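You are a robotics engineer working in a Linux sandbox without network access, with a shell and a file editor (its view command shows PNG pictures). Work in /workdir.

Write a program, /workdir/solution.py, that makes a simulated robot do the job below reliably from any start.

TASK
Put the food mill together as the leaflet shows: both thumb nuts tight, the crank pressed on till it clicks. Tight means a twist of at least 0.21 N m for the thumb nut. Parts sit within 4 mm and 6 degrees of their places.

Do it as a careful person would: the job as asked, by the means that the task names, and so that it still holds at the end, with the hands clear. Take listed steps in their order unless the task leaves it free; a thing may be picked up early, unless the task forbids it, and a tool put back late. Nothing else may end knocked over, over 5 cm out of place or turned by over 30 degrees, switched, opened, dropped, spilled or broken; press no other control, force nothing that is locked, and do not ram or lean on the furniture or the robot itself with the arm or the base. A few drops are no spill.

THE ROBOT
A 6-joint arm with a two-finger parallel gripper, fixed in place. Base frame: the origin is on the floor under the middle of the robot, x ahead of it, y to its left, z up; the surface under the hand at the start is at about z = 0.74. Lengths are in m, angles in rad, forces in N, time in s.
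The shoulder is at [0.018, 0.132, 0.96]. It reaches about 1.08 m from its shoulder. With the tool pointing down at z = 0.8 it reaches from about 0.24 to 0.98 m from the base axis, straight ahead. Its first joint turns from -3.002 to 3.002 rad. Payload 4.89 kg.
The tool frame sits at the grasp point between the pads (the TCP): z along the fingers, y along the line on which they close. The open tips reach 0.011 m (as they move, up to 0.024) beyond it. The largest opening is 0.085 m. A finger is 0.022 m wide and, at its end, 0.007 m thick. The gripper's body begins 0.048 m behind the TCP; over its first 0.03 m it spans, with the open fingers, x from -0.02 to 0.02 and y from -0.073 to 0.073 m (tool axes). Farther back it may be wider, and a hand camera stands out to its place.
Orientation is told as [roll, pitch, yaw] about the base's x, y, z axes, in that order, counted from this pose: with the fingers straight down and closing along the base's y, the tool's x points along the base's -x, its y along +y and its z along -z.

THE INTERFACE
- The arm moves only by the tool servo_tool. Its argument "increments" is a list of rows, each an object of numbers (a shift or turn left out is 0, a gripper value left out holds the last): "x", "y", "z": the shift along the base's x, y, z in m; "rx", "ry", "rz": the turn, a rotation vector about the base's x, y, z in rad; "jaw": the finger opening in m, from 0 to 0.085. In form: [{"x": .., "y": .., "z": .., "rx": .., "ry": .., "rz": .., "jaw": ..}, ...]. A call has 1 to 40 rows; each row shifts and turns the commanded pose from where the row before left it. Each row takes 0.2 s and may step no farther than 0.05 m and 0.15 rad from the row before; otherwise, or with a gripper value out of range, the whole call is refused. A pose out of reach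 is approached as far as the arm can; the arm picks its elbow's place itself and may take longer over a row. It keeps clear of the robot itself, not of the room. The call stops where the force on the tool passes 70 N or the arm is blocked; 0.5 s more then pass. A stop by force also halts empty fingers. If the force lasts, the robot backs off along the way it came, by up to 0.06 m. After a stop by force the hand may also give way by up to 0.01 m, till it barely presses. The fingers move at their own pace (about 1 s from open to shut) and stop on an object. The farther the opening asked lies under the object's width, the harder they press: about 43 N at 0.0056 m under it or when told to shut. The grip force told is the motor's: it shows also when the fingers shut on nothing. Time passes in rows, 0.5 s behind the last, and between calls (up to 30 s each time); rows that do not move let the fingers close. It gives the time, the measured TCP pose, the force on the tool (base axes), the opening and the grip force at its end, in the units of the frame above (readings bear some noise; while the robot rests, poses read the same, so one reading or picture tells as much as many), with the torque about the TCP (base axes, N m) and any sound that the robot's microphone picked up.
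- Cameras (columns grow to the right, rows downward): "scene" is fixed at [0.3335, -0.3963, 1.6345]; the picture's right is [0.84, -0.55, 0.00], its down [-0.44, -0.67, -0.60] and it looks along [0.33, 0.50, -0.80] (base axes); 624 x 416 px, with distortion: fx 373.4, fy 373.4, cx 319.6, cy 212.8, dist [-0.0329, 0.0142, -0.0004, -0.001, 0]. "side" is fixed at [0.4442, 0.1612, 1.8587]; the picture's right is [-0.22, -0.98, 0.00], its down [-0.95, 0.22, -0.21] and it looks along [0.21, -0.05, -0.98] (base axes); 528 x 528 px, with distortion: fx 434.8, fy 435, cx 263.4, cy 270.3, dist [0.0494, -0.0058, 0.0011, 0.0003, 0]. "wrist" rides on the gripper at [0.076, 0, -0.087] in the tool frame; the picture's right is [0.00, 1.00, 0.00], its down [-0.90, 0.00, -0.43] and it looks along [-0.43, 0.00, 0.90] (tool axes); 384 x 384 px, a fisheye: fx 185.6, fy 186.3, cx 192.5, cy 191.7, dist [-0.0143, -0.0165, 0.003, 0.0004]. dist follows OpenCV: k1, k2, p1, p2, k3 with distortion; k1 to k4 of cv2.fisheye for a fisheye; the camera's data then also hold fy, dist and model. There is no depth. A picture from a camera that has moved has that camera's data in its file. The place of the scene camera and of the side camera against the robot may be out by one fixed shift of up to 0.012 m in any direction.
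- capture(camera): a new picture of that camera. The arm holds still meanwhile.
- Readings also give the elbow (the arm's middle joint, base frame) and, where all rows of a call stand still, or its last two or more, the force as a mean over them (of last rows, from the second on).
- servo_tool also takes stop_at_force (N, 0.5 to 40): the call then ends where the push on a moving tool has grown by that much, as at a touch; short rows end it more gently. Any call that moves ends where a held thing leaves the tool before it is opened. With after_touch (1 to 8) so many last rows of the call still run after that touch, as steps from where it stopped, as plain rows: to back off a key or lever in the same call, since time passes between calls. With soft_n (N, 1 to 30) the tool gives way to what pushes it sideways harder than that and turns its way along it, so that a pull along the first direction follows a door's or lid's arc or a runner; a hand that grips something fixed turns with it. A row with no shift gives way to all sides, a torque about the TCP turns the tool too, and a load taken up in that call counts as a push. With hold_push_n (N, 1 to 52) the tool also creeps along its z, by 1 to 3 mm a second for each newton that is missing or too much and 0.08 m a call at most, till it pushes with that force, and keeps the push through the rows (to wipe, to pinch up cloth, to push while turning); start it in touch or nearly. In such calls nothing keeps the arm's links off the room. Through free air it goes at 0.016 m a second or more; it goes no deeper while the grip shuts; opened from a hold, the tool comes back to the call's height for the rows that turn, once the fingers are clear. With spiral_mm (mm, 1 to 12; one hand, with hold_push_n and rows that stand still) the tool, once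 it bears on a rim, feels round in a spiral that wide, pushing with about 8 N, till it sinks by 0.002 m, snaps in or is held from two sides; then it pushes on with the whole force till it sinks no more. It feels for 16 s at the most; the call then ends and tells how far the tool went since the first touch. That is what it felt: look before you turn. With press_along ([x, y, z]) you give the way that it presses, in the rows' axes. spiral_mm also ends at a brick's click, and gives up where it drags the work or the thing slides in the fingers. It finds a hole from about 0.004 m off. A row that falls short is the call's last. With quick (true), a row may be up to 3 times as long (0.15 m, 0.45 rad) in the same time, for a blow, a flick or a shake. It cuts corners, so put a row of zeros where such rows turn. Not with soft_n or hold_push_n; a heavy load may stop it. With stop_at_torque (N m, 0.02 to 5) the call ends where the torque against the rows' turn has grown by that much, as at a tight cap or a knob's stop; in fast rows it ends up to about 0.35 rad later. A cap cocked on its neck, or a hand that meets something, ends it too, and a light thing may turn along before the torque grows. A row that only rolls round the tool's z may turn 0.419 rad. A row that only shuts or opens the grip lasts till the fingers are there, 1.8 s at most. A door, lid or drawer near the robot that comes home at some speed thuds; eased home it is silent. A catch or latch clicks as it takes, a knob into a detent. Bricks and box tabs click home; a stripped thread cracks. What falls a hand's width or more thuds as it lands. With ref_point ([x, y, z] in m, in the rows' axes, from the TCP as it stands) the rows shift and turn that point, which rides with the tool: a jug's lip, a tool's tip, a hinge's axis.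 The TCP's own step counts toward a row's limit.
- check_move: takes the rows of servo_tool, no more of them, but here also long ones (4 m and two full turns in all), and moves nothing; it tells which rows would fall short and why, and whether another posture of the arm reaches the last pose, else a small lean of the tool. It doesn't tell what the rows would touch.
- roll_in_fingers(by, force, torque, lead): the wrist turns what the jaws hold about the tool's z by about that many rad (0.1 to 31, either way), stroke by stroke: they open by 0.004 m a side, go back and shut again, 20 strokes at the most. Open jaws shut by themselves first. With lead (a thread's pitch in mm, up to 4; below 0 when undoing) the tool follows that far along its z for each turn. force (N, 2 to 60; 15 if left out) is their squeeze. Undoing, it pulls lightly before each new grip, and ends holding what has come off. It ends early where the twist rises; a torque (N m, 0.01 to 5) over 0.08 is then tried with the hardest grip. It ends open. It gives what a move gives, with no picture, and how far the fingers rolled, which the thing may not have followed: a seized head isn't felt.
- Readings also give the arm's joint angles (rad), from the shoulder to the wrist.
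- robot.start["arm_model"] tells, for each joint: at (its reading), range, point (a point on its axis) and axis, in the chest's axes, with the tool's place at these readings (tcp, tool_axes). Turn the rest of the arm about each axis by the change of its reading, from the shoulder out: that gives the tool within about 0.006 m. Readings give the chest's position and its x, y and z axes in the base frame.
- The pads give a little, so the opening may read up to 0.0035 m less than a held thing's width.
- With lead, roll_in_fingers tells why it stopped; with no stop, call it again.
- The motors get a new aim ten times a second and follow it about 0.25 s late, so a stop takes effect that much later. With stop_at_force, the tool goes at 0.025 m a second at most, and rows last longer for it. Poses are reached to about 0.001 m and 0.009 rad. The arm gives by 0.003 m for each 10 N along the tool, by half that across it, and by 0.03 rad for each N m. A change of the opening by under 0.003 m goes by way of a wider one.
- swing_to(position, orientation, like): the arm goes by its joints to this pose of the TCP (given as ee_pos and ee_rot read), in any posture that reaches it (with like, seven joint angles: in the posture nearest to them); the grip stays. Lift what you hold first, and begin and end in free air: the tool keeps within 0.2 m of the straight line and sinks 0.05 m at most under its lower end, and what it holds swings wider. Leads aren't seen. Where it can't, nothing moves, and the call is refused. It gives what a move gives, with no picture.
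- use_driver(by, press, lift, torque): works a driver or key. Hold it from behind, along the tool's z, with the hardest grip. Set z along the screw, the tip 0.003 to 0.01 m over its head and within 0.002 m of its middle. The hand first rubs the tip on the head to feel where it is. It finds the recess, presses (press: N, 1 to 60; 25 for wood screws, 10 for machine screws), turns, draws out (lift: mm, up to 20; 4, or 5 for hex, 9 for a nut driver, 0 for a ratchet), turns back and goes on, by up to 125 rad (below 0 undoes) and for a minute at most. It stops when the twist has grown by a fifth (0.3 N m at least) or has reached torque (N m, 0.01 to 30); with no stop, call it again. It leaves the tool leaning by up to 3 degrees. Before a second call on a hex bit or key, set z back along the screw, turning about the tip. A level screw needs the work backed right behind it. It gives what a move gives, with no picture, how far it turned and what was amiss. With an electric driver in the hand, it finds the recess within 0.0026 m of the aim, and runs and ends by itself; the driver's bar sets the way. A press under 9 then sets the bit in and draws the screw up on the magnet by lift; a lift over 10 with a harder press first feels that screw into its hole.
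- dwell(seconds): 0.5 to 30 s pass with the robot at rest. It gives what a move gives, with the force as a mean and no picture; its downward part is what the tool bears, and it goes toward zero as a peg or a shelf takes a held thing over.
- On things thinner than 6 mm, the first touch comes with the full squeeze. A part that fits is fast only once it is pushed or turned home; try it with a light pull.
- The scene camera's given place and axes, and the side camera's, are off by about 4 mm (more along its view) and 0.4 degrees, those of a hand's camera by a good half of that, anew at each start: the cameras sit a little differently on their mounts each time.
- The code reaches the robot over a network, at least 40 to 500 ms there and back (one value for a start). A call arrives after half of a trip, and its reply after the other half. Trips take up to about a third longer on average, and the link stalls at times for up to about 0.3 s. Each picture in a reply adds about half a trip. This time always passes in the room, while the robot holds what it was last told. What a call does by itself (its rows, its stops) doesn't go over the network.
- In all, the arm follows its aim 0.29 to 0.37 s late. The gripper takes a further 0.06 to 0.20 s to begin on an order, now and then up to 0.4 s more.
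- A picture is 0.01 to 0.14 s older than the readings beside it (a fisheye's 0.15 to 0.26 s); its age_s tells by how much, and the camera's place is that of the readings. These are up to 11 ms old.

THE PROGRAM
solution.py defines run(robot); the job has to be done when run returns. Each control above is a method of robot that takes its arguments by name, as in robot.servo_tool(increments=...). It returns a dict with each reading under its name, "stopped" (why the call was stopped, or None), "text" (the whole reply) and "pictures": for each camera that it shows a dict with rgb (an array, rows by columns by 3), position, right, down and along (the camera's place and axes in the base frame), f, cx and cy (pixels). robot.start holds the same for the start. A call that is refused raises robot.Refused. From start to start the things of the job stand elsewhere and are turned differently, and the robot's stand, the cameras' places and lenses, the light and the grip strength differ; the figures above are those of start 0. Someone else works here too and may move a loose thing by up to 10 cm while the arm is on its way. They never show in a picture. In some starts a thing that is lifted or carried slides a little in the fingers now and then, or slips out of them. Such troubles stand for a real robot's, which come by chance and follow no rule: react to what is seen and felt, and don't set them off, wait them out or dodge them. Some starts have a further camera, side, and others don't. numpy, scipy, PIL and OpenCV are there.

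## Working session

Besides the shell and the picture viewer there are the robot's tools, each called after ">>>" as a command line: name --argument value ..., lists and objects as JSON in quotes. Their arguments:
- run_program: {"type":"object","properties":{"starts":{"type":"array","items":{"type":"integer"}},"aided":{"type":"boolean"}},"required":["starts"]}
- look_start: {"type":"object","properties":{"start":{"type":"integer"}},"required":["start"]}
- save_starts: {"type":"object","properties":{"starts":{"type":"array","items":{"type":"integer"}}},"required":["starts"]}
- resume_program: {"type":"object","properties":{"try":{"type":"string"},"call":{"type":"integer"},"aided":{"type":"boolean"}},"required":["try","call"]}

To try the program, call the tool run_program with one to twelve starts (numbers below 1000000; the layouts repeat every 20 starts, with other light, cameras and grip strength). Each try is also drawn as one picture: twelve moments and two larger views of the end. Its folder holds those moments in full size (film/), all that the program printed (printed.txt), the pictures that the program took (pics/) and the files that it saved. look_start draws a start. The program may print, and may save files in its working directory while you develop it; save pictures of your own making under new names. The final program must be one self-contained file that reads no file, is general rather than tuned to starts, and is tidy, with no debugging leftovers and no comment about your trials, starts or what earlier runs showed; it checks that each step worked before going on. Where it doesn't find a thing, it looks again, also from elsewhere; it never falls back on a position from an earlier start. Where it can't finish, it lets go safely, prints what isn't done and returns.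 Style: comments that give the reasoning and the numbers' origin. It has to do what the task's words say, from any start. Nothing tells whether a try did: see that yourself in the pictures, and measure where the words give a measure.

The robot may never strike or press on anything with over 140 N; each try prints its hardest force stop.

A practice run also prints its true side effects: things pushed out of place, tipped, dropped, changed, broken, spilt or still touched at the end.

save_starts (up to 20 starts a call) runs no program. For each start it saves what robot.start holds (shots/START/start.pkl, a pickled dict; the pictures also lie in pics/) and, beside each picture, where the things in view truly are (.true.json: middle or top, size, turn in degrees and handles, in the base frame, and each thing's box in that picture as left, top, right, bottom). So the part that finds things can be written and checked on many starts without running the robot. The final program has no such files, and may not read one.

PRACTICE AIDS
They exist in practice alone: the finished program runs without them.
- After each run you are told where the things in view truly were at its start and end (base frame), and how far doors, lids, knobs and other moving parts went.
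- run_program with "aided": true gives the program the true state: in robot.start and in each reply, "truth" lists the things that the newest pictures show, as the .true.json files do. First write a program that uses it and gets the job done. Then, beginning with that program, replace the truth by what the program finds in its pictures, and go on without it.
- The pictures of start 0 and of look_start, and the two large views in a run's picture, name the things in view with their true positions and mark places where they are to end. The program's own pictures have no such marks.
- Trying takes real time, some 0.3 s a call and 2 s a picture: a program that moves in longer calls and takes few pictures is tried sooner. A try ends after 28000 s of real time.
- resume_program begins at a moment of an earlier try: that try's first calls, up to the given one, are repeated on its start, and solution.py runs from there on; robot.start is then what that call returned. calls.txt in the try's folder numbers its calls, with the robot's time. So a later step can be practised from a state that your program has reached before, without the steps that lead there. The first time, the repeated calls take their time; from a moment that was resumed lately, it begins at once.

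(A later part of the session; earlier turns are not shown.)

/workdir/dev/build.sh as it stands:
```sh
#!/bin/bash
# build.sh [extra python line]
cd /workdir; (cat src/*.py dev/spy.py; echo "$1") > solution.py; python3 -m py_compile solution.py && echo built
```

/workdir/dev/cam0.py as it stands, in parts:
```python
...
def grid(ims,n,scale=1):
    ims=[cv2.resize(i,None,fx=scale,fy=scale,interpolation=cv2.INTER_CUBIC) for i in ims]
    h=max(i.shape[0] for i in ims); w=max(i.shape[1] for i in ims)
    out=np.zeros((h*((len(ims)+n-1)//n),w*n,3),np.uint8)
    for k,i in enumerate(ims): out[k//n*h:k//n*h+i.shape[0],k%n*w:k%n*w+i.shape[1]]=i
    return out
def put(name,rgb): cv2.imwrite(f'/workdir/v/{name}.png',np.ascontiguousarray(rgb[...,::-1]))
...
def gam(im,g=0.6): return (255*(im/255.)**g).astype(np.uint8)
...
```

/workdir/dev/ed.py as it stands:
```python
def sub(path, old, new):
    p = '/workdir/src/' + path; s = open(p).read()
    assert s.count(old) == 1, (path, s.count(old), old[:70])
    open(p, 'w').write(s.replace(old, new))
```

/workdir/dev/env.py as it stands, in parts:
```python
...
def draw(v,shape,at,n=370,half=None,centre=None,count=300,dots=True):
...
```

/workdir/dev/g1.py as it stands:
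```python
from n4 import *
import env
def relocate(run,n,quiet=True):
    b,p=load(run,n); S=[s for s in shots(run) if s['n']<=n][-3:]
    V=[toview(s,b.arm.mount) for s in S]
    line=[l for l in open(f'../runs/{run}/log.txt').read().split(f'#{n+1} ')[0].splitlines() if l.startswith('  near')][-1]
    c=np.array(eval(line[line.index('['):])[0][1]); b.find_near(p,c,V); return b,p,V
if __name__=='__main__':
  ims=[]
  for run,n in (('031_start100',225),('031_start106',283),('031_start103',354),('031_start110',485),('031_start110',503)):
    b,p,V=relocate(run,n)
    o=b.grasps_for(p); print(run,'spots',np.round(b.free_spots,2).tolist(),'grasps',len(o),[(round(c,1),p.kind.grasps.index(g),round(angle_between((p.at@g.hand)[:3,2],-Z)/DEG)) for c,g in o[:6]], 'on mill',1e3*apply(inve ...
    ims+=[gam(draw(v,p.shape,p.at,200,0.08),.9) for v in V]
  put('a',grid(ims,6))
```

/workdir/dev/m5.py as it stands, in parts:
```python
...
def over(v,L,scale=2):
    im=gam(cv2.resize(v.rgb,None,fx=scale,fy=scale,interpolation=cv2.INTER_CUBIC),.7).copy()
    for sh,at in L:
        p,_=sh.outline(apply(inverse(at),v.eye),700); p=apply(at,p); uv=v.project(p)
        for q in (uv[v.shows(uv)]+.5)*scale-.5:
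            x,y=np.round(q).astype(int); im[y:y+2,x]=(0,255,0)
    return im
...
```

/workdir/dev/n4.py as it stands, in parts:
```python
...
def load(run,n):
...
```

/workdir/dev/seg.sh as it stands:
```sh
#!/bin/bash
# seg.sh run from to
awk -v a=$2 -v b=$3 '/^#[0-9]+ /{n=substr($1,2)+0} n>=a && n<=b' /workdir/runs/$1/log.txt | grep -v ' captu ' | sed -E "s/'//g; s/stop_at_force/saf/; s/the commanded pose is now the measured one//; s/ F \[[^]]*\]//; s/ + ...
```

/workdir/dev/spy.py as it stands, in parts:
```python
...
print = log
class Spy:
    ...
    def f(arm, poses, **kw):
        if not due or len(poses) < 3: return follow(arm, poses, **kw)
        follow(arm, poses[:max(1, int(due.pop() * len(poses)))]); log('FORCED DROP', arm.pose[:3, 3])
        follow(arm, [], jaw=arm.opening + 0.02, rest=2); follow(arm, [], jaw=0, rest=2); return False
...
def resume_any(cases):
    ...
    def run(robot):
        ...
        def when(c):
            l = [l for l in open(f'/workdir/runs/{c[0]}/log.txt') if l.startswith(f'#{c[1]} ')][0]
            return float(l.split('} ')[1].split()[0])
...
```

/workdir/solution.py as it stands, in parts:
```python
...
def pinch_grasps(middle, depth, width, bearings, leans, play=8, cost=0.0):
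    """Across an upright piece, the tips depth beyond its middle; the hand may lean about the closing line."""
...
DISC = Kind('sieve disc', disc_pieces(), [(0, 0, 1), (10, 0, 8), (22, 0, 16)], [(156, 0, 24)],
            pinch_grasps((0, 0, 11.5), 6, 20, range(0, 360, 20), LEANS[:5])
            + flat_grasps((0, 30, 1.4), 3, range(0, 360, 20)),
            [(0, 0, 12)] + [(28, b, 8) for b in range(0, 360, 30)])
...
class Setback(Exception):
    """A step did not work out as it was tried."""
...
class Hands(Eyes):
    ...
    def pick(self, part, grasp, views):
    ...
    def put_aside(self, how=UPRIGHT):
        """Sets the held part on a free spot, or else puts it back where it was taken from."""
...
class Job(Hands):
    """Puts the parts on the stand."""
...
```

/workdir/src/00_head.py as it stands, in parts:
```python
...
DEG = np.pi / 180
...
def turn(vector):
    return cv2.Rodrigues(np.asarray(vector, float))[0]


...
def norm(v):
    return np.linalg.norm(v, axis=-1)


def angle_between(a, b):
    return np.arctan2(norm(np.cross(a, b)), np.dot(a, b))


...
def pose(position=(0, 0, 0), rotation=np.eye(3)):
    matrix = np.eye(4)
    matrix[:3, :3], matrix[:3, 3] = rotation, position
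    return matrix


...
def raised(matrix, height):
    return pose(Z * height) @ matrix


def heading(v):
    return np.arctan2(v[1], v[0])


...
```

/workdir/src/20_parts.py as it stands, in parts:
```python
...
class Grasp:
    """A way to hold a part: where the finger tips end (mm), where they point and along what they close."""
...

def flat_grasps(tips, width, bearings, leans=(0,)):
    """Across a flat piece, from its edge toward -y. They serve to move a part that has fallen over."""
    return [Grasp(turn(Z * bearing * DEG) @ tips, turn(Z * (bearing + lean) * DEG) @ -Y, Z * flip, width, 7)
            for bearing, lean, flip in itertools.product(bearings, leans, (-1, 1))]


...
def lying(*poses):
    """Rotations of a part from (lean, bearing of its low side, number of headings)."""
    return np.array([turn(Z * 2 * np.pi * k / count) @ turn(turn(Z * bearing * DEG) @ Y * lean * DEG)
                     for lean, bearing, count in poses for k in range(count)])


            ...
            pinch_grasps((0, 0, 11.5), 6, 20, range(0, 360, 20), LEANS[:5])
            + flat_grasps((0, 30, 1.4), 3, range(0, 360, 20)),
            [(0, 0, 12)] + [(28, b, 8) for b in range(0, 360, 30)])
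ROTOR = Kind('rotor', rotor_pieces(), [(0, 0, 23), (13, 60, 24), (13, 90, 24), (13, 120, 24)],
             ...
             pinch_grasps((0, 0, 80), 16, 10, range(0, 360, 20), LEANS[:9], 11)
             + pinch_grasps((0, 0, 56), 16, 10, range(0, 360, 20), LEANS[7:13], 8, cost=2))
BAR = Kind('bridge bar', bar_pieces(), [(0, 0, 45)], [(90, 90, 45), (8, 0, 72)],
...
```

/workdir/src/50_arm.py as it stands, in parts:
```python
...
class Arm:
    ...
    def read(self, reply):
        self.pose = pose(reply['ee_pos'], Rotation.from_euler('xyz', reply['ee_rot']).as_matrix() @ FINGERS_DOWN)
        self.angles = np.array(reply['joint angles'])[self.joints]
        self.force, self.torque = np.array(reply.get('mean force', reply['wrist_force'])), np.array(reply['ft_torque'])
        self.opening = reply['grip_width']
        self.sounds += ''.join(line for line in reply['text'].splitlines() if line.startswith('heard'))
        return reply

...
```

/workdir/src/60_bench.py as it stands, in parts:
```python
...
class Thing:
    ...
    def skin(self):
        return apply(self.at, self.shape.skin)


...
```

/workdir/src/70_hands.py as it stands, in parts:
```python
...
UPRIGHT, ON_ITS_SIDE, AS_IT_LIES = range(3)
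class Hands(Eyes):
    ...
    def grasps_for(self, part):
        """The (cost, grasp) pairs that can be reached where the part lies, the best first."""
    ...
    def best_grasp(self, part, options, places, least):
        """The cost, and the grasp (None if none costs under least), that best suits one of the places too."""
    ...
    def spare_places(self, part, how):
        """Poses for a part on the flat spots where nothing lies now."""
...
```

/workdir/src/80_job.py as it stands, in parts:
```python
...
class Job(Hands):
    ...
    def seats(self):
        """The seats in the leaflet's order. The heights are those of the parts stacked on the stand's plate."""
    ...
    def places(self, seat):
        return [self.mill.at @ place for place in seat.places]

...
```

```bash
cd /workdir && mkdir -p old/src_f && cp src/*.py old/src_f/ && dev/brief.sh runs/037_* | cut -c1-130 | grep -v 'thumb nut \[.*e0.[6-9]. tw0.4[0-9]*/[0-9]*$'
```

```text
== runs/037_start140
54: hopper [-0.8 0.7 70.3] 0.1 e0.88  pecks 4 downs 2
202: thumb nut [-90.9 -0.2 145.3] 4.3 e0.75  tw0.48/10
268: thumb nut [ 89. 0.2 145.6] 4.3 e0.78  tw0.48/29 pecks 5
DONE
== runs/037_start143
193: thumb nut [-90.2 2.1 145.2] 8.4 e0.74  tw0.5/20 pecks 5
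#293 Setback: the thumb nut cannot be gripped as it lies.
#301 grasp 10.8 39 16
#319 grasp 10.6 52 31
   #327  w 0.0 33.9 heard: thud | stopped in row 12: the held thing left the tool; the commanded pose is now the measured one
#327 Setback: the arm stopped on its way.
#336  near thumb nut [(0.38, [0.6335, 0.1892, 0.9135], 97
#342 grasp 10.1 50 47
287: thumb nut [ 90.5 0. 145. ] 5.0 e0.76  tw0.46/26
DONE
== runs/037_start144
#94  hover [ 0.5746 -0.2851  0.7498] 0.1 0.1 
#94 Setback: the sieve disc is no longer where it was.
200: thumb nut [-90.2 0.5 145.9] 3.5 e0.79  tw0.5/11 pecks 2
271: thumb nut [ 89.5 0.3 145.4] 3.2 e0.77  tw0.48/12
DONE
== runs/037_start145
26: bowl [-0.9 0.2 15.1] 0.3 e0.83  downs 2
62: hopper [ 0.3 -0.2 70.4] 0.2 e0.82  downs 2
98: sieve disc [ 0.1 0.1 74.9] 0.7 e0.56 
160: bridge bar [ -0.4 0.5 135.8] 0.8 e0.81  shove [-1.7 -0.6 2.7] pecks 2
201: thumb nut [-89.5 -0.5 146.1] 4.3 e0.76  tw0.46/10
267: thumb nut [ 90.5 -0.3 146.4] 2.8 e0.75  tw0.45/48 tw0.44/48 pecks 5
   #460  w 0.0 25.2 stopped in row 8: the held thing left the tool; the commanded pose is now the measured one
#460 Setback: the arm stopped on its way.
#475 grasp 11.4 327 51
#493 grasp 17.9 56 50
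#499 Setback: the fingers met something at the crank.
#507 grasp 21.0 56 49
#507 grasp 11.7 332 38
#525 grasp 9.3 331 49
   #533  w 0.0002 25.0 heard: thud | stopped in row 13: the held thing left the tool; the commanded pose is now the measured one
#533 Setback: the arm stopped on its way.
   #536  w 0.0378 0.0 out of reach, approached as far as the arm can: row 2 (row 2: joint 3 at its end (1 is at the shoulder); sho
#543  near crank [(0.28, [0.6749, 0.1991, 0.7415], 83
#549  near crank [(0.3, [0.6746, 0.198, 0.7435], 88
#571 grasp 13.2 192 48
   #579  w 0.0 25.0 heard: thud | stopped in row 8: the held thing left the tool; the commanded pose is now the measured one
#579 Setback: the arm stopped on its way.
#588  near crank [(0.28, [0.7233, 0.1083, 0.9067], 75
#594  near crank [(0.28, [0.7232, 0.1082, 0.9065], 73
#616 grasp 9.8 331 50
446: crank [ 1.5 0.4 164.4] 1.2 e0.75  pecks 5
DONE
== runs/037_start148
152: bridge bar [ -1.4 0.8 134.9] 0.3 e0.83  shove [-1.3 -0.4 1.5] pecks 2
193: thumb nut [-89.4 0.7 145.6] 5.3 e0.79  tw0.45/10
#265 grasp 8.3 153 19
259: thumb nut [ 90.3 -0.1 145.2] 4.2 e0.77  tw0.48/21
DONE
== runs/037_start150
crank 0.47050320103555165 [0.4421 0.2406 0.7585]
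87: sieve disc [ 0. -1.6 74.4] 0.3 e0.74  downs 2
152: bridge bar [ -0.7 -0.3 134.9] 0.5 e0.82  shove [-1.1 -0.5 1.9] pecks 2 downs 2
198: thumb nut [-89.6 -0.2 145.5] 2.3 e0.81  tw0.39/48 tw0.4/48
359: thumb nut [ 89.8 -2.2 145.3] 4.2 e0.77  tw0.4/48 tw0.38/48
#526  near crank [(0.34, [0.532, 0.1519, 0.7502], 84
#532  near crank [(0.37, [0.5323, 0.1521, 0.7515], 84
#554  near crank [(0.39, [0.8782, -0.4989, 0.7562], 83
#560 grasp 13.0 309 45
#566 Setback: the fingers met something at the crank.
#574 grasp 14.0 315 20
DONE
== runs/037_start151
   #40  w 0.0 27.4 stopped in row 8: the held thing left the tool; the commanded pose is now the measured one
#40 Setback: the arm stopped on its way.
#49  near bowl [(0.45, [0.5403, 0.3307, 0.7434], 8
   #91  w 0.0 24.8 stopped in row 9: the held thing left the tool; the commanded pose is now the measured one
#91 Setback: the arm stopped on its way.
#100  near hopper [(0.23, [0.6769, 0.2298, 0.7966], 76
77: hopper [-0.4 0. 69.9] 0.1 e0.86  pecks 2 downs 2
208: bridge bar [ -1.5 -1. 135. ] 1.6 e0.78  shove [-1.9 -1.2 1.5] pecks 17 downs 2
314: thumb nut [-90.5 -0.5 145.2] 3.6 e0.74  tw0.46/32 pecks 5
420: thumb nut [ 88.6 0.8 145.4] 4.7 e0.75  tw0.52/12 pecks 5
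DONE
== runs/037_start153
#36  hover [0.5376 0.3548 0.7503] 0.2 0.12 
#36 Setback: the bowl is no longer where it was.
165: bridge bar [ -0.7 0.2 134.9] 0.8 e0.80  shove [-0.5 0.1 2. ] pecks 2
206: thumb nut [-89.5 1.1 145.6] 2.6 e0.80  tw0.46/7
#275 grasp 8.0 35 9
269: thumb nut [ 90.1 -0.5 145.3] 3.9 e0.73  tw0.5/14
339: crank [ 1.1 -0.1 163.9] 0.8 e0.78  pecks 5
DONE
== runs/037_start157
86: sieve disc [ 0.2 0.3 74.2] 0.4 e0.76  downs 3
193: thumb nut [-89.6 0.2 145.6] 2.9 e0.76  tw0.46/22
#277  near thumb nut [(0.5, [0.5881, 0.5828, 0.7561], 98
#283 grasp 9.2 145 3
#301 grasp 10.0 143 32
#310  mill 1 [0.9 0.6 0. ] 0.28 edge 0.47 from 0.45 
#312  mill 1 [1.3 0.1 0. ] -0.73 edge 0.46 from 0.45 
271: thumb nut [ 90.1 0.5 145.6] 5.7 e0.79  tw0.48/11
DONE
== runs/037_start159
146: bridge bar [ -1.2 0.3 135. ] 0.2 e0.86  shove [-1.3 -0.2 3.5] pecks 10
   #234  w 0.0002 17.9 heard: thud | stopped in row 16: the held thing left the tool; the commanded pose is now the measured one
#234 Setback: the arm stopped on its way.
#243  near thumb nut [(0.41, [0.5603, 0.0839, 0.878], 76
#249  near thumb nut [(0.57, [0.5569, -0.0848, 0.7506], 3
220: thumb nut [-89.4 -0.5 145.6] 3.4 e0.77  tw0.43/48 tw0.4/48
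404: thumb nut [ 90.6 -1.3 145.5] 5.6 e0.79  tw0.4/48 tw0.35/48 downs 2
DONE
== runs/037_start170
crank 0.4872287671256177 [0.4407 0.2404 0.7652]
   #69  w 0.0002 30.0 stopped in row 8: the held thing left the tool; the commanded pose is now the measured one
#69 Setback: the arm stopped on its way.
#78  near hopper [(0.23, [0.7662, 0.2314, 0.7895], 64
208: thumb nut [-90. 0.5 145.2] 4.4 e0.79  tw0.46/12
276: thumb nut [ 89.9 -0.6 145.6] 2.6 e0.79  tw0.47/17
#355  near crank [(0.36, [0.4406, 0.2399, 0.7529], 81
#361  near crank [(0.37, [0.528, 0.1531, 0.7555], 85
#383 grasp 12.2 309 45
#389 Setback: the fingers met something at the crank.
#397 grasp 13.7 314 30
DONE
== runs/037_start190
#94  hover [ 0.4469 -0.3724  0.7484] 10.7 0.1 
#94 Setback: the sieve disc is no longer where it was.
   #146  w 0.0001 22.0 stopped in row 9: the held thing left the tool; the commanded pose is now the measured one
#146 Setback: the arm stopped on its way.
#155  near rotor [(0.52, [0.608, -0.1634, 0.7856], 115
#161  near rotor [(0.53, [0.6077, -0.1634, 0.7871], 116
#161 grasp 10.9 171 34
#179  near rotor [(0.52, [0.7178, 0.4084, 0.795], 115
#179 grasp 10.4 165 30
#185 Setback: the rotor is not in the fingers as it should be.
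   #186  w 0.0002 24.2 stopped in row 1: the held thing left the tool; the commanded pose is now the measured one
#194  near rotor [(0.51, [0.7087, 0.4056, 0.7942], 114
#194 grasp 11.0 183 46
#212  near rotor [(0.49, [0.7437, 0.3834, 0.7886], 111
#212 grasp 10.4 249 22
#230  near rotor [(0.49, [0.7302, 0.3988, 0.7894], 111
#230 grasp 10.4 255 32
#248  near rotor [(0.5, [0.7314, 0.4019, 0.7897], 112
#248 Setback: the rotor cannot be gripped as it lies.
#256  near rotor [(0.51, [0.7313, 0.4012, 0.7897], 111
#256 grasp 10.3 255 21
#274  near rotor [(0.49, [0.736, 0.4049, 0.7895], 111
#274 grasp 10.3 255 21
#292  near rotor [(0.5, [0.7316, 0.4022, 0.7895], 112
#292 grasp 10.3 255 22
#310  near rotor [(0.49, [0.7301, 0.4012, 0.7894], 112
#310 Setback: the rotor cannot be gripped as it lies.
#318  near rotor [(0.51, [0.7299, 0.4009, 0.7891], 111
#318 grasp 10.3 255 21
#336  near rotor [(0.48, [0.7309, 0.4018, 0.7901], 112
#336 grasp 10.3 255 22
#354  near rotor [(0.49, [0.7322, 0.402, 0.7892], 112
#354 grasp 10.3 255 22
#372  near rotor [(0.5, [0.7292, 0.4006, 0.7899], 112
#372 Setback: the rotor cannot be gripped as it lies.
#380  near rotor [(0.5, [0.7284, 0.3997, 0.7899], 112
#380 grasp 10.3 255 22
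#398  near rotor [(0.5, [0.7284, 0.3995, 0.7895], 112
#398 grasp 10.3 255 22
#416  near rotor [(0.5, [0.729, 0.399, 0.7895], 112
#416 grasp 10.3 255 22
#434  near rotor [(0.5, [0.7318, 0.4014, 0.7897], 112
#434 Setback: the rotor cannot be gripped as it lies.
#442  near rotor [(0.51, [0.7316, 0.401, 0.7899], 111
#442 grasp 10.3 255 21
#460  near rotor [(0.52, [0.7321, 0.4006, 0.7897], 112
#460 grasp 10.3 255 22
#478  near rotor [(0.52, [0.729, 0.3998, 0.7895], 112
#478 grasp 10.3 255 22
#496  near rotor [(0.52, [0.7298, 0.3999, 0.7895], 112
#496 Setback: the rotor cannot be gripped as it lies.
#504  near rotor [(0.5, [0.7299, 0.3992, 0.7902], 111
#504 grasp 10.3 255 21
#522  near rotor [(0.52, [0.7298, 0.4, 0.7901], 111
#522 grasp 10.3 255 22
#540  near rotor [(0.5, [0.7322, 0.4016, 0.7894], 112
#540 grasp 10.3 255 22
#558  near rotor [(0.5, [0.7305, 0.4, 0.7896], 112
#558 Setback: the rotor cannot be gripped as it lies.
#566  near rotor [(0.51, [0.7297, 0.3993, 0.7905], 112
#566 grasp 10.3 255 23
#584  near rotor [(0.51, [0.7319, 0.4012, 0.7899], 112
#584 grasp 10.3 255 22
#602  near rotor [(0.49, [0.732, 0.4013, 0.7894], 112
#602 grasp 10.3 255 22
#620  near rotor [(0.5, [0.7293, 0.401, 0.7896], 112
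#620 Setback: the rotor cannot be gripped as it lies.
#628  near rotor [(0.49, [0.7286, 0.4003, 0.7896], 112
#628 grasp 10.3 255 23
#646  near rotor [(0.51, [0.7315, 0.402, 0.79], 112
```

```bash
cd /workdir/dev && export OMP_NUM_THREADS=1 OPENBLAS_NUM_THREADS=1 && ./seg.sh 037_start190 640 1200 120 | grep -E 'grasp|Setback|PLACED|PART' | grep -v None | uniq -c -w 11 | tail -32; cat > k2.py <<'E'
from g1 import *
import env
ims=[]
for n in (161,179,212,274):
    b,p,V=relocate('037_start190',n)
    o=b.grasps_for(p); print(n,'top heading',round(heading(p.at[:3,2])/DEG),'base',round(heading(b.arm.base-p.centre)/DEG),[(float(round(c,1)),p.kind.grasps.index(g),round(angle_between((p.at@g.hand)[:3,2],-Z)/DEG),round(angle_between(g.hand[:3,2],-Z)/DEG)) for c,g in o[:14]])
    ims+=[gam(draw(v,p.shape,p.at,240,0.08),.9) for v in V]
put('a',grid(ims,6))
E
python3 k2.py | grep -v near
```

```text
      2  grasp 10.272635649279986 255 22
      1 Setback: the rotor cannot be gripped as it lies.
      3  grasp 10.260275498407147 255 21
      1 Setback: the rotor cannot be gripped as it lies.
      3  grasp 10.253769601018213 255 21
      1 Setback: the rotor cannot be gripped as it lies.
      3  grasp 10.26790202080988 255 21
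      1 Setback: the rotor is not in the fingers as it should be.
      1  grasp 11.962287485339418 267 44
      1 Setback: the arm stopped on its way.
      1  grasp 1.9957601833128846 45 13
      1 PLACED rotor [ 0.6 -0.1 79.7] 0.2 edge 0.70 
      1 PART bridge bar STATE 917
      1  grasp 3.0211331983286325 5 2
      1 PLACED bridge bar [ -0.6 -0.1 135.6] 0.5 edge 0.84 
      1 PART thumb nut STATE 958
      1  grasp 4.551924493011196 105 3
      2 PLACED thumb nut [-89.3 0.8 153.3] 2.6 edge 0.84 
      1 PART thumb nut STATE 1041
      1  grasp 4.086252921642808 45 1
      1 Setback: the arm stopped on its way.
      1  grasp 4.352356488213624 0 2
      2 PLACED thumb nut [ 90.1 -0.1 153.3] 2.5 edge 0.82 
      1 PART crank STATE 1139
      1  grasp 15.752259943290916 313 41
      1 Setback: the fingers met something at the crank.
      1  grasp 17.79307039192626 315 21
      2 PLACED crank [ 0.9 0. 164. ] 0.4 edge 0.79 
161 top heading 114 base 167 [(10.3, 171, 33, 90), (10.9, 224, 33, 90), (11.9, 165, 48, 90), (12.6, 218, 48, 90)]
179 top heading -157 base -148 [(9.9, 171, 25, 90), (10.1, 165, 30, 90), (10.1, 177, 33, 90), (10.9, 183, 48, 90), (10.9, 218, 30, 90), (11.6, 236, 48, 90), (11.7, 267, 44, 90), (12.4, 212, 44, 90)]
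212 top heading -163 base -150 [(9.9, 249, 21, 90), (10.0, 243, 26, 90), (10.1, 255, 31, 90), (10.9, 200, 31, 90), (12.3, 261, 47, 90), (13.0, 206, 47, 90)]
274 top heading -150 base -149 [(9.9, 255, 21, 90), (10.0, 261, 27, 90), (10.1, 249, 30, 90), (10.5, 243, 46, 90), (10.7, 200, 21, 90), (10.9, 194, 30, 90), (11.1, 188, 46, 90), (11.5, 267, 43, 90)]
```

View /workdir/v/a.png

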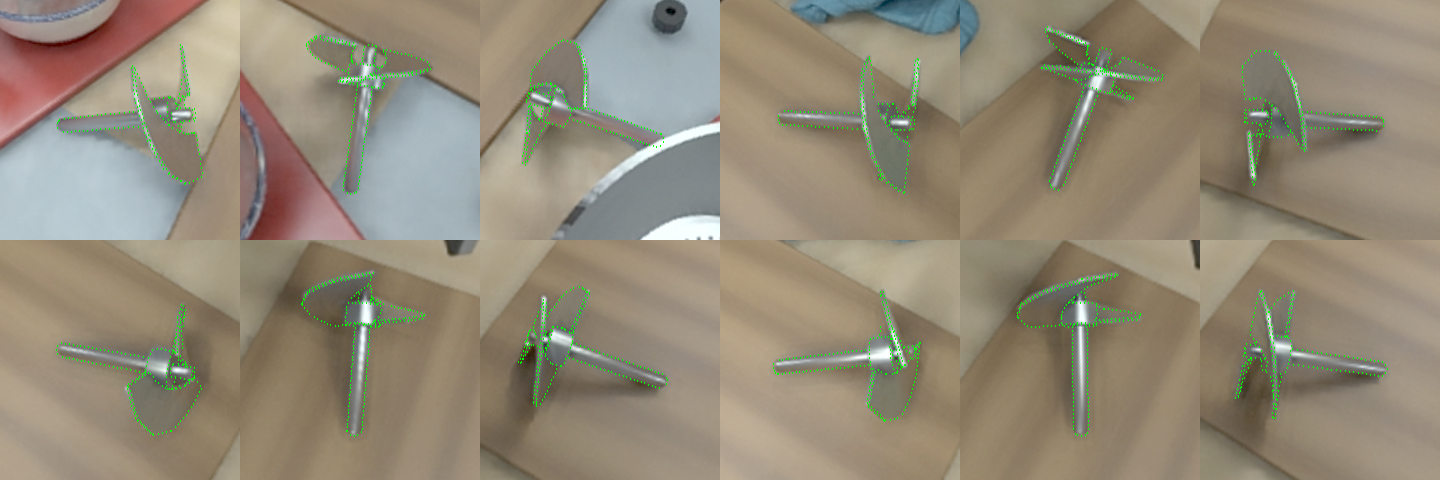

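```bash
cd /workdir/dev && export OMP_NUM_THREADS=1 OPENBLAS_NUM_THREADS=1 && python3 - <<'E'
from ed import sub
sub('20_parts.py','''LEANS[7:13], 8, cost=2))''','''LEANS[7:13], 8, cost=2),
             [(0, 0, 12)] + [(32, b, 8) for b in range(0, 360, 30)])''')
sub('20_parts.py','''def flat_grasps(tips, width, bearings, leans=(0,)):
    """Across a flat piece, from its edge toward -y. They serve to move a part that has fallen over."""
    return [Grasp(turn(Z * bearing * DEG) @ tips, turn(Z * (bearing + lean) * DEG) @ -Y, Z * flip, width, 7)
            for bearing, lean, flip in itertools.product(bearings, leans, (-1, 1))]''','''def flat_grasps(tips, width, bearings, slant=0):
    """Across a flat piece, from its edge toward -y. They serve to turn over a part that has fallen."""
    return [Grasp(turn(Z * bearing * DEG) @ tips, -frame[:, 1], flip * frame[:, 2], width, 7)
            for bearing in bearings for flip in (-1, 1)
            for frame in [turn(Z * bearing * DEG) @ turn(X * slant * DEG)]]''')
sub('20_parts.py','flat_grasps((0, 30, 1.4), 3, range(0, 360, 20)),','flat_grasps((0, 33, 2), 4, range(0, 360, 20), -10),')
sub('20_parts.py','[(28, b, 8) for b in range(0, 360, 30)]','[(45, b, 8) for b in range(0, 360, 30)]')
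E
cat > k3.py <<'E'
from n4 import *
import env
env.note=lambda *a:None
def plan(b,p,seat):
    o=b.grasps_for(p); c,g=b.best_grasp(p,o,b.places(seat),np.inf); w='direct'
    for how,extra in ((UPRIGHT,5),(ON_ITS_SIDE,7.5),(AS_IT_LIES,15)):
        c2,g2=b.best_grasp(p,o,b.spare_places(p,how),c-extra); c=c2
        if g2: g,w=g2,('up','side','asis')[how]
    return f'{w}:{p.kind.grasps.index(g)}' if g else f'NONE({len(o)})'
run='037_start170'
states=sorted(int(f.split('state')[-1][:-4]) for f in glob.glob(f'../runs/{run}/state*.pkl'))
for k,lean,bear in eval(sys.argv[1]):
  for xy,z in (((.5,-.1),.74),((.82,.05),.74)):
    out=[]
    for R in lying((lean,bear,6)):
        b,p=load(run,states[k]+1); p.at=pose((*xy,0),R)@pose(-p.shape.centre); p.at=raised(p.at,z-p.skin[:,2].min())
        for q in b.parts:
            if q is not p and q.at is not None and norm(q.centre-p.centre)<.1: q.at=None
        out.append(plan(b,p,b.seats()[k]))
    print(p.name,lean,xy,*out,flush=True)
E
(python3 k3.py '[(2,156,0),(3,112,60),(4,90,90)]' > /tmp/a.txt &  python3 k3.py '[(1,72,90),(1,180,0),(0,180,0),(5,180,0),(5,90,0),(7,81,88)]' > /tmp/b.txt; wait); cat /tmp/a.txt /tmp/b.txt
```

```text
sieve disc 156 (0.5, -0.1) NONE(0) NONE(0) up:101 NONE(0) up:100 up:100
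sieve disc 156 (0.82, 0.05) NONE(0) NONE(0) up:101 NONE(0) NONE(0) NONE(0)
rotor 112 (0.5, -0.1) up:206 direct:210 up:267 direct:210 direct:210 up:212
rotor 112 (0.82, 0.05) NONE(0) NONE(0) up:267 NONE(0) NONE(0) NONE(0)
bridge bar 90 (0.5, -0.1) up:15 up:14 up:14 up:14 up:14 up:15
bridge bar 90 (0.82, 0.05) NONE(0) NONE(0) NONE(0) NONE(0) NONE(0) NONE(0)
hopper 72 (0.5, -0.1) direct:7 direct:0 direct:7 direct:0 direct:0 direct:0
hopper 72 (0.82, 0.05) direct:7 direct:0 NONE(0) NONE(0) NONE(0) NONE(0)
hopper 180 (0.5, -0.1) NONE(0) NONE(0) NONE(0) NONE(0) NONE(0) NONE(0)
hopper 180 (0.82, 0.05) NONE(0) NONE(0) NONE(0) NONE(0) NONE(0) NONE(0)
bowl 180 (0.5, -0.1) NONE(0) NONE(0) NONE(0) NONE(0) NONE(0) NONE(0)
bowl 180 (0.82, 0.05) NONE(0) NONE(0) NONE(0) NONE(0) NONE(0) NONE(0)
thumb nut 180 (0.5, -0.1) side:227 side:231 side:235 side:239 side:219 side:223
thumb nut 180 (0.82, 0.05) NONE(0) NONE(0) NONE(0) NONE(0) NONE(0) NONE(0)
thumb nut 90 (0.5, -0.1) side:54 side:145 direct:50 side:145 direct:48 direct:48
thumb nut 90 (0.82, 0.05) NONE(0) NONE(0) NONE(0) NONE(0) NONE(0) NONE(0)
crank 81 (0.5, -0.1) direct:301 direct:356 direct:354 direct:342 direct:342 side:365
crank 81 (0.82, 0.05) NONE(0) NONE(0) side:48 side:48 NONE(0) NONE(0)
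```

```bash
cd /workdir/dev && export OMP_NUM_THREADS=1 OPENBLAS_NUM_THREADS=1 && python3 -c "
from n4 import *
b,p=load('037_start170',100); print(b.leaflet.at[:3,3], b.arm.base)"; sed -i 's/((.82,.05),.74)/((.7,.22),.75)/' k3.py; (python3 k3.py '[(2,156,0),(3,112,60),(4,90,90)]' > /tmp/a.txt &  python3 k3.py '[(1,72,90),(5,180,0),(5,90,0),(7,81,88)]' > /tmp/b.txt; wait); cat /tmp/a.txt /tmp/b.txt | grep 0.22
```

```text
[ 0.82 -0.    0.74] [0.06 0.   0.  ]
sieve disc 156 (0.7, 0.22) NONE(0) up:97 up:101 NONE(0) NONE(0) NONE(0)
rotor 112 (0.7, 0.22) direct:204 direct:210 up:261 up:267 direct:210 up:212
bridge bar 90 (0.7, 0.22) up:15 up:15 up:14 up:14 up:14 up:15
hopper 72 (0.7, 0.22) direct:7 direct:7 direct:0 direct:0 direct:0 NONE(0)
thumb nut 180 (0.7, 0.22) side:223 side:227 side:231 side:235 side:239 side:219
thumb nut 90 (0.7, 0.22) direct:52 direct:50 direct:48 direct:141 direct:50 direct:48
crank 81 (0.7, 0.22) direct:346 direct:346 direct:354 direct:348 direct:347 direct:348
```

```bash
cd /workdir/dev && cat >> spy.py <<'E'
def flip_disc():
    """practice: lays the disc upside down once"""
    fetch, done = Job.fetch, []
    def f(job, part, seat, views):
        if part.kind is DISC and not done:
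            done.append(1); keep = DISC.grasps, DISC.standing
            DISC.grasps = pinch_grasps((0, 0, 14), 5, 20, range(0, 360, 20), (-45, 45)); DISC.standing = lying(*[(100, b, 12) for b in range(10, 360, 20)])
            _, g = job.best_grasp(part, job.grasps_for(part)[:6], job.spare_places(part, UPRIGHT), np.inf)
            job.pick(part, g, views); job.put_aside(); DISC.grasps, DISC.standing = keep
            raise Setback('flipped for practice')
        return fetch(job, part, seat, views)
    Job.fetch = f
def only_one(attempts=5):
    put, persist = Job.put_on, Job.persist
    def f(job, part, seat):
        put(job, part, seat); raise SystemExit('one part is enough')
    Job.put_on = f; Job.persist = lambda job, step, n: persist(job, step, attempts)
E
grep PART ../runs/037_start140/log.txt | head -4; ./seg.sh 037_start190 264 270 120; ./build.sh "flip_disc(); only_one(); resume_any([('037_start190',268,(0.72,0.39,0.72)),('037_start140',$(grep 'PART sieve' ../runs/037_start140/log.txt | awk '{print $NF}'),None)])"; tail -1 ../solution.py
```

```text
PART bowl STATE 26
PART hopper STATE 54
PART sieve disc STATE 103
PART rotor STATE 131
#264 servo {n: 7, d: [13.0, 10.4, 26.0]} 585.8 [0.6938, 0.381, 0.849] [0.27, 0.15, -1.38] T [-0.02, 0.01, -0.01] w 0.010
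#265 servo {saf: 3, n: 28, d: [-0.1, -0.1, -50.1]} 591.1 [0.6934, 0.381, 0.809] T [0.02, -0.02, 0.01] w 0.0102 30.1 stop
#266 servo {n: 2, d: [0.0, 0.0, 0.0]} 592.3 [0.6934, 0.381, 0.809] [-0.35, -0.05, -0.35] T [0.03, -0.02, -0.01] w 0.0102
#267 servo {n: 2, d: [0.0, 0.0, 0.0], jaw: 0.026} 594.0 [0.6934, 0.381, 0.809] [0.0, 0.03, -0.13] T [-0.02, 0.02, -0.03]
#268 servo {saf: 8, n: 4, d: [0.4, 0.0, 45.0]} 597.0 [0.6949, 0.3805, 0.8543] [0.18, -0.03, -0.04] T [-0.04, -0.04, 0.0]
#269 servo {n: 6, d: [109.4, -25.5, 37.7], jaw: 0.085} 599.1 [0.8034, 0.3548, 0.8914] [0.48, -0.11, 0.38] T [-0.02, 0.0,
built
flip_disc(); only_one(); resume_any([('037_start190',268,(0.72,0.39,0.72)),('037_start140',103,None)])
```

>>> resume_program --try "037_start190" --call 268

```text
start 190: the program crashed; ended at 597 s after 0 calls; force stops 0; side effects: none; picture: runs/038_start190/film.png
truly, at the start (base frame, m): mill stand middle [0.658, -0.021, 0.823], turned 161.0 degrees; pulp bowl middle [0.455, 0.32, 0.775], turned -153.0 degrees; mill hopper middle [0.792, 0.31, 0.782], turned 179.0 degrees; sieve disc middle [0.445, -0.373, 0.757], turned -131.0 degrees; mill rotor middle [0.64, -0.248, 0.804], turned -179.0 degrees; bridge bar middle [0.746, -0.32, 0.769], turned -89.0 degrees; thumb nut middle [0.475, -0.13, 0.748], turned 30.0 degrees; thumb nut middle [0.673, -0.445, 0.758], turned 39.0 degrees; mill crank middle [0.799, -0.375, 0.763], turned -106.0 degrees; mill parts board middle [0.621, -0.323, 0.754], turned -89.0 degrees; checked tea towel middle [0.58, -0.578, 0.766], its own corners [[0.592, -0.51, 0.741], [0.485, -0.544, 0.741], [0.52, -0.638, 0.741], [0.605, -0.53, 0.778]], 21% lying open
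truly, at the end (base frame, m): mill stand middle [0.658, -0.021, 0.823], turned 161.0 degrees; pulp bowl middle [0.658, -0.022, 0.78], turned 164.0 degrees; mill hopper middle [0.658, -0.022, 0.842], turned 160.0 degrees; sieve disc middle [0.658, -0.021, 0.823], turned -63.0 degrees; mill rotor middle [0.696, 0.382, 0.772], turned 90.0 degrees; bridge bar middle [0.746, -0.32, 0.769], turned -89.0 degrees; thumb nut middle [0.475, -0.13, 0.748], turned 30.0 degrees; thumb nut middle [0.673, -0.445, 0.758], turned 39.0 degrees; mill crank middle [0.799, -0.375, 0.763], turned -106.0 degrees; bowl board middle [0.628, 0.315, 0.745], turned -90.0 degrees; blue t-shirt middle [0.605, 0.56, 0.771], its own corners (two of the hem, then the upper outer ends) [[0.6, 0.639, 0.741], [0.608, 0.567, 0.741], [0.506, 0.511, 0.741], [0.681, 0.615, 0.741]], the middle of its top edge [0.582, 0.476, 0.745], 20% lying open; green jar cloth middle [0.878, 0.565, 0.755], its own corners [[0.844, 0.608, 0.743], [0.859, 0.474, 0.775], [0.933, 0.469, 0.75], [0.949, 0.613, 0.741]], 39% lying open; food mill leaflet middle [0.92, -0.005, 0.873], turned -90.0 degrees
Traceback (most recent call last):
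  File "solution.py", line 1946, in run
    c = min(cases, key=lambda c: abs(when(c) - robot.start['time_s']))
  File "solution.py", line 1946, in <lambda>
    c = min(cases, key=lambda c: abs(when(c) - robot.start['time_s']))
                                     ~~~~^^^
  File "solution.py", line 1945, in when
    return float(l.split('} ')[1].split()[0])
                 ~~~~~~~~~~~~~~~~~~~~~~~~^^^
IndexError: list index out of range
```

>>> resume_program --try "037_start140" --call 103

```text
start 140: the program crashed; ended at 225 s after 0 calls; force stops 0; side effects: none; picture: runs/039_start140/film.png
truly, at the start (base frame, m): mill stand middle [0.605, 0.195, 0.823], turned 13.0 degrees; pulp bowl middle [0.578, 0.412, 0.776], turned 54.0 degrees; mill hopper middle [0.778, 0.493, 0.782], turned -88.0 degrees; sieve disc middle [0.573, 0.011, 0.759], turned -16.0 degrees; mill rotor middle [0.513, -0.196, 0.788], turned -105.0 degrees; bridge bar middle [0.84, -0.113, 0.769], turned -91.0 degrees; thumb nut middle [0.698, -0.261, 0.751], turned 34.0 degrees; thumb nut middle [0.753, -0.148, 0.758], turned -143.0 degrees; mill crank middle [0.976, -0.136, 0.766], turned 42.0 degrees; mill parts board middle [0.715, -0.11, 0.754], turned -91.0 degrees
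truly, at the end (base frame, m): mill stand middle [0.605, 0.195, 0.823], turned 13.0 degrees; pulp bowl middle [0.606, 0.195, 0.78], turned 40.0 degrees; mill hopper middle [0.604, 0.195, 0.842], turned -167.0 degrees; sieve disc middle [0.573, 0.011, 0.759], turned -16.0 degrees; mill rotor middle [0.513, -0.196, 0.788], turned -105.0 degrees; bridge bar middle [0.84, -0.113, 0.769], turned -91.0 degrees; thumb nut middle [0.698, -0.261, 0.751], turned 34.0 degrees; thumb nut middle [0.753, -0.148, 0.758], turned -143.0 degrees; mill crank middle [0.976, -0.136, 0.766], turned 42.0 degrees; bowl board middle [0.698, 0.49, 0.745], turned -88.0 degrees; food mill leaflet middle [1.008, 0.248, 0.873], turned -89.0 degrees
Traceback (most recent call last):
  File "solution.py", line 1946, in run
    c = min(cases, key=lambda c: abs(when(c) - robot.start['time_s']))
  File "solution.py", line 1946, in <lambda>
    c = min(cases, key=lambda c: abs(when(c) - robot.start['time_s']))
                                     ~~~~^^^
  File "solution.py", line 1945, in when
    return float(l.split('} ')[1].split()[0])
                 ~~~~~~~~~~~~~~~~~~~~~~~~^^^
IndexError: list index out of range
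```

```bash
cd /workdir/dev && python3 - <<'E'
s=open('spy.py').read()
s=s.replace("""if l.startswith(f'#{c[1]} ')][0]""","""if l.startswith((f'#{c[1]} servo', f'#{c[1] - 1} servo'))][-1]""")
open('spy.py','w').write(s)
E
./build.sh "flip_disc(); only_one(); resume_any([('037_start190',268,(0.696,0.382,0.72)),('037_start140',103,None)])"
```

```text
built
```

>>> resume_program --try "037_start190" --call 268

```text
start 190: the program ran to its end; ended at 704 s after 51 calls; force stops 0; side effects: none; picture: runs/040_start190/film.png
truly, at the start (base frame, m): mill stand middle [0.658, -0.021, 0.823], turned 161.0 degrees; pulp bowl middle [0.455, 0.32, 0.775], turned -153.0 degrees; mill hopper middle [0.792, 0.31, 0.782], turned 179.0 degrees; sieve disc middle [0.445, -0.373, 0.757], turned -131.0 degrees; mill rotor middle [0.64, -0.248, 0.804], turned -179.0 degrees; bridge bar middle [0.746, -0.32, 0.769], turned -89.0 degrees; thumb nut middle [0.475, -0.13, 0.748], turned 30.0 degrees; thumb nut middle [0.673, -0.445, 0.758], turned 39.0 degrees; mill crank middle [0.799, -0.375, 0.763], turned -106.0 degrees; mill parts board middle [0.621, -0.323, 0.754], turned -89.0 degrees; checked tea towel middle [0.58, -0.578, 0.766], its own corners [[0.592, -0.51, 0.741], [0.485, -0.544, 0.741], [0.52, -0.638, 0.741], [0.605, -0.53, 0.778]], 21% lying open
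truly, at the end (base frame, m): mill stand middle [0.658, -0.021, 0.823], turned 161.0 degrees; pulp bowl middle [0.658, -0.022, 0.78], turned 164.0 degrees; mill hopper middle [0.658, -0.022, 0.842], turned 160.0 degrees; sieve disc middle [0.657, -0.021, 0.823], turned -63.0 degrees; mill rotor middle [0.658, -0.021, 0.868], turned 141.0 degrees; bridge bar middle [0.746, -0.32, 0.769], turned -89.0 degrees; thumb nut middle [0.475, -0.13, 0.748], turned 30.0 degrees; thumb nut middle [0.673, -0.445, 0.758], turned 39.0 degrees; mill crank middle [0.799, -0.375, 0.763], turned -106.0 degrees; food mill leaflet middle [0.92, -0.005, 0.873], turned -90.0 degrees; mill parts board middle [0.621, -0.323, 0.754], turned -89.0 degrees; long white dish middle [0.857, -0.387, 0.748], turned -89.0 degrees
EXC SystemExit: one part is enough
```

>>> resume_program --try "037_start140" --call 103

```text
start 140: the program ran to its end; ended at 423 s after 78 calls; force stops 0; side effects: none; picture: runs/041_start140/film.png
truly, at the start (base frame, m): mill stand middle [0.605, 0.195, 0.823], turned 13.0 degrees; pulp bowl middle [0.578, 0.412, 0.776], turned 54.0 degrees; mill hopper middle [0.778, 0.493, 0.782], turned -88.0 degrees; sieve disc middle [0.573, 0.011, 0.759], turned -16.0 degrees; mill rotor middle [0.513, -0.196, 0.788], turned -105.0 degrees; bridge bar middle [0.84, -0.113, 0.769], turned -91.0 degrees; thumb nut middle [0.698, -0.261, 0.751], turned 34.0 degrees; thumb nut middle [0.753, -0.148, 0.758], turned -143.0 degrees; mill crank middle [0.976, -0.136, 0.766], turned 42.0 degrees; mill parts board middle [0.715, -0.11, 0.754], turned -91.0 degrees
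truly, at the end (base frame, m): mill stand middle [0.605, 0.195, 0.823], turned 13.0 degrees; pulp bowl middle [0.606, 0.195, 0.78], turned 40.0 degrees; mill hopper middle [0.604, 0.195, 0.842], turned -167.0 degrees; sieve disc middle [0.729, 0.408, 0.759], turned 134.0 degrees; mill rotor middle [0.513, -0.196, 0.788], turned -105.0 degrees; bridge bar middle [0.84, -0.113, 0.769], turned -91.0 degrees; thumb nut middle [0.698, -0.261, 0.751], turned 34.0 degrees; thumb nut middle [0.753, -0.148, 0.758], turned -143.0 degrees; mill crank middle [0.976, -0.136, 0.766], turned 42.0 degrees; bowl board middle [0.698, 0.49, 0.745], turned -88.0 degrees; blue t-shirt middle [0.705, 0.76, 0.772], its own corners (two of the hem, then the upper outer ends) [[0.7, 0.839, 0.741], [0.709, 0.767, 0.741], [0.606, 0.71, 0.741], [0.781, 0.814, 0.741]], the middle of its top edge [0.682, 0.676, 0.745], 20% lying open
```

```bash
cd /workdir; for r in 040_start190 041_start140; do echo == $r; grep -v '^#' runs/$r/log.txt | grep -vE 'None|File|^    |\^' | cut -c1-120 | head -50; done
```

```text
== 040_start190
PART bowl STATE 268
The bowl is on.
PART hopper STATE 268
The hopper is on.
PART sieve disc STATE 268
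The sieve disc is on.
PART rotor STATE 268
  near rotor [(0.49, [0.7359, 0.4049, 0.7896], 111), (0.49, [0.7359, 0.405, 0.7898], 111)]
  near rotor [(0.49, [0.7359, 0.4049, 0.7896], 111), (0.49, [0.7359, 0.4049, 0.7896], 111)]
  grasp 11.162884578259034 255 21
  hover [0.7358 0.4051 0.7894] 110.7 0.68 
  hover [0.7358 0.405  0.7895] 110.7 0.66 
  hold [-0.2  0.1  0.2] [-0.   0.3  0.3] edge 0.64 -> 0.66  
  near rotor [(0.79, [0.563, 0.3283, 0.7499], 13), (0.79, [0.563, 0.3284, 0.7499], 13)]
  grasp 2.0348501718823178 135 13
  hover [0.563  0.3284 0.7499] 12.8 0.77 
  hover [0.563  0.3285 0.7499] 12.8 0.78 
  hold [-0.2  0.  -0.2] [0.  0.3 0.6] edge 0.77 -> 0.80  
  hold [-0.   0.  -0.2] [-0.4  0.1  0.4] edge 0.69 -> 0.74  
  mill 1 [-0.   0.3  0. ] 0.11 edge 0.79 from 0.78 
  hold [-0.   0.   0.2] [0.2 0.  0.1] edge 0.74 -> 0.74  
  mill 1 [ 0.1 -0.2  0. ] 0.04 edge 0.77 from 0.75 
  hold [-0.  -0.  -0.1] [0.2 0.1 0.1] edge 0.70 -> 0.71  
  peck [[-0.0, -0.2, -8.0]] [0. 0. 0.]
  hold [0.1 0.  0. ] [-0.1  0.1 -0.2] edge 0.73 -> 0.74  
  down [-1.1 -0.4  0.7] 0.3 [ 0.13 -0.28  0.06] [ 0.02 -0.03 -0.02]
  centre [-0.3 -0.   0.7]
  mill 3 [ 0.1 -0.2  0. ] -0.09 edge 0.78 from 0.77 
PLACED rotor [ 0.1  0.4 79.4] 0.1 edge 0.70 
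Traceback (most recent call last):
SystemExit: one part is enough

cpu 26.483711466
== 041_start140
PART bowl STATE 103
The bowl is on.
PART hopper STATE 103
The hopper is on.
PART sieve disc STATE 103
  near sieve disc [(0.95, [0.573, 0.011, 0.7502], 0), (0.95, [0.573, 0.011, 0.7502], 0)]
  grasp 9.266242728896259 8 45
  hover [0.573  0.011  0.7498] 0.3 0.88 
  hover [0.573  0.0109 0.7498] 0.3 0.88 
  hold [ 0.2 -0.2 -0.3] [0.4 0.3 0.3] edge 0.85 -> 0.88  
Setback: flipped for practice.
  near sieve disc [(0.71, [0.73, 0.4079, 0.7651], 1), (0.53, [0.7294, 0.4065, 0.7591], 14)]
  near sieve disc [(0.8, [0.7298, 0.408, 0.768], 179), (0.79, [0.7298, 0.408, 0.768], 179)]
Setback: the sieve disc cannot be gripped as it lies.
  near sieve disc [(0.66, [0.7297, 0.408, 0.7653], 0), (0.6, [0.7295, 0.4061, 0.768], 175)]
  grasp 4.8820248639328625 75 0
  hover [0.7299 0.408  0.7654] 0.6 0.72 
  hover [0.7299 0.408  0.7655] 0.4 0.68 
Setback: the sieve disc is not in the fingers as it should be.
  near sieve disc [(0.67, [0.7297, 0.4081, 0.7653], 0), (0.47, [0.7304, 0.4101, 0.7583], 7)]
  grasp 5.346309469147625 55 0
  hover [0.7297 0.408  0.7653] 0.4 0.68 
  hover [0.7297 0.408  0.7654] 0.4 0.65 
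Setback: the sieve disc is not in the fingers as it should be.
  near sieve disc [(0.68, [0.73, 0.408, 0.7655], 0), (0.63, [0.7295, 0.4064, 0.768], 176)]
  grasp 6.099879761055913 85 0
  hover [0.73   0.408  0.7655] 0.5 0.65 
  hover [0.73   0.4081 0.7656] 0.4 0.59 
Setback: the sieve disc is not in the fingers as it should be.
Given up, as 5 attempts have failed. Not done: sieve disc, rotor, bridge bar, thumb nut, thumb nut, crank.
cpu 70.140845964
```

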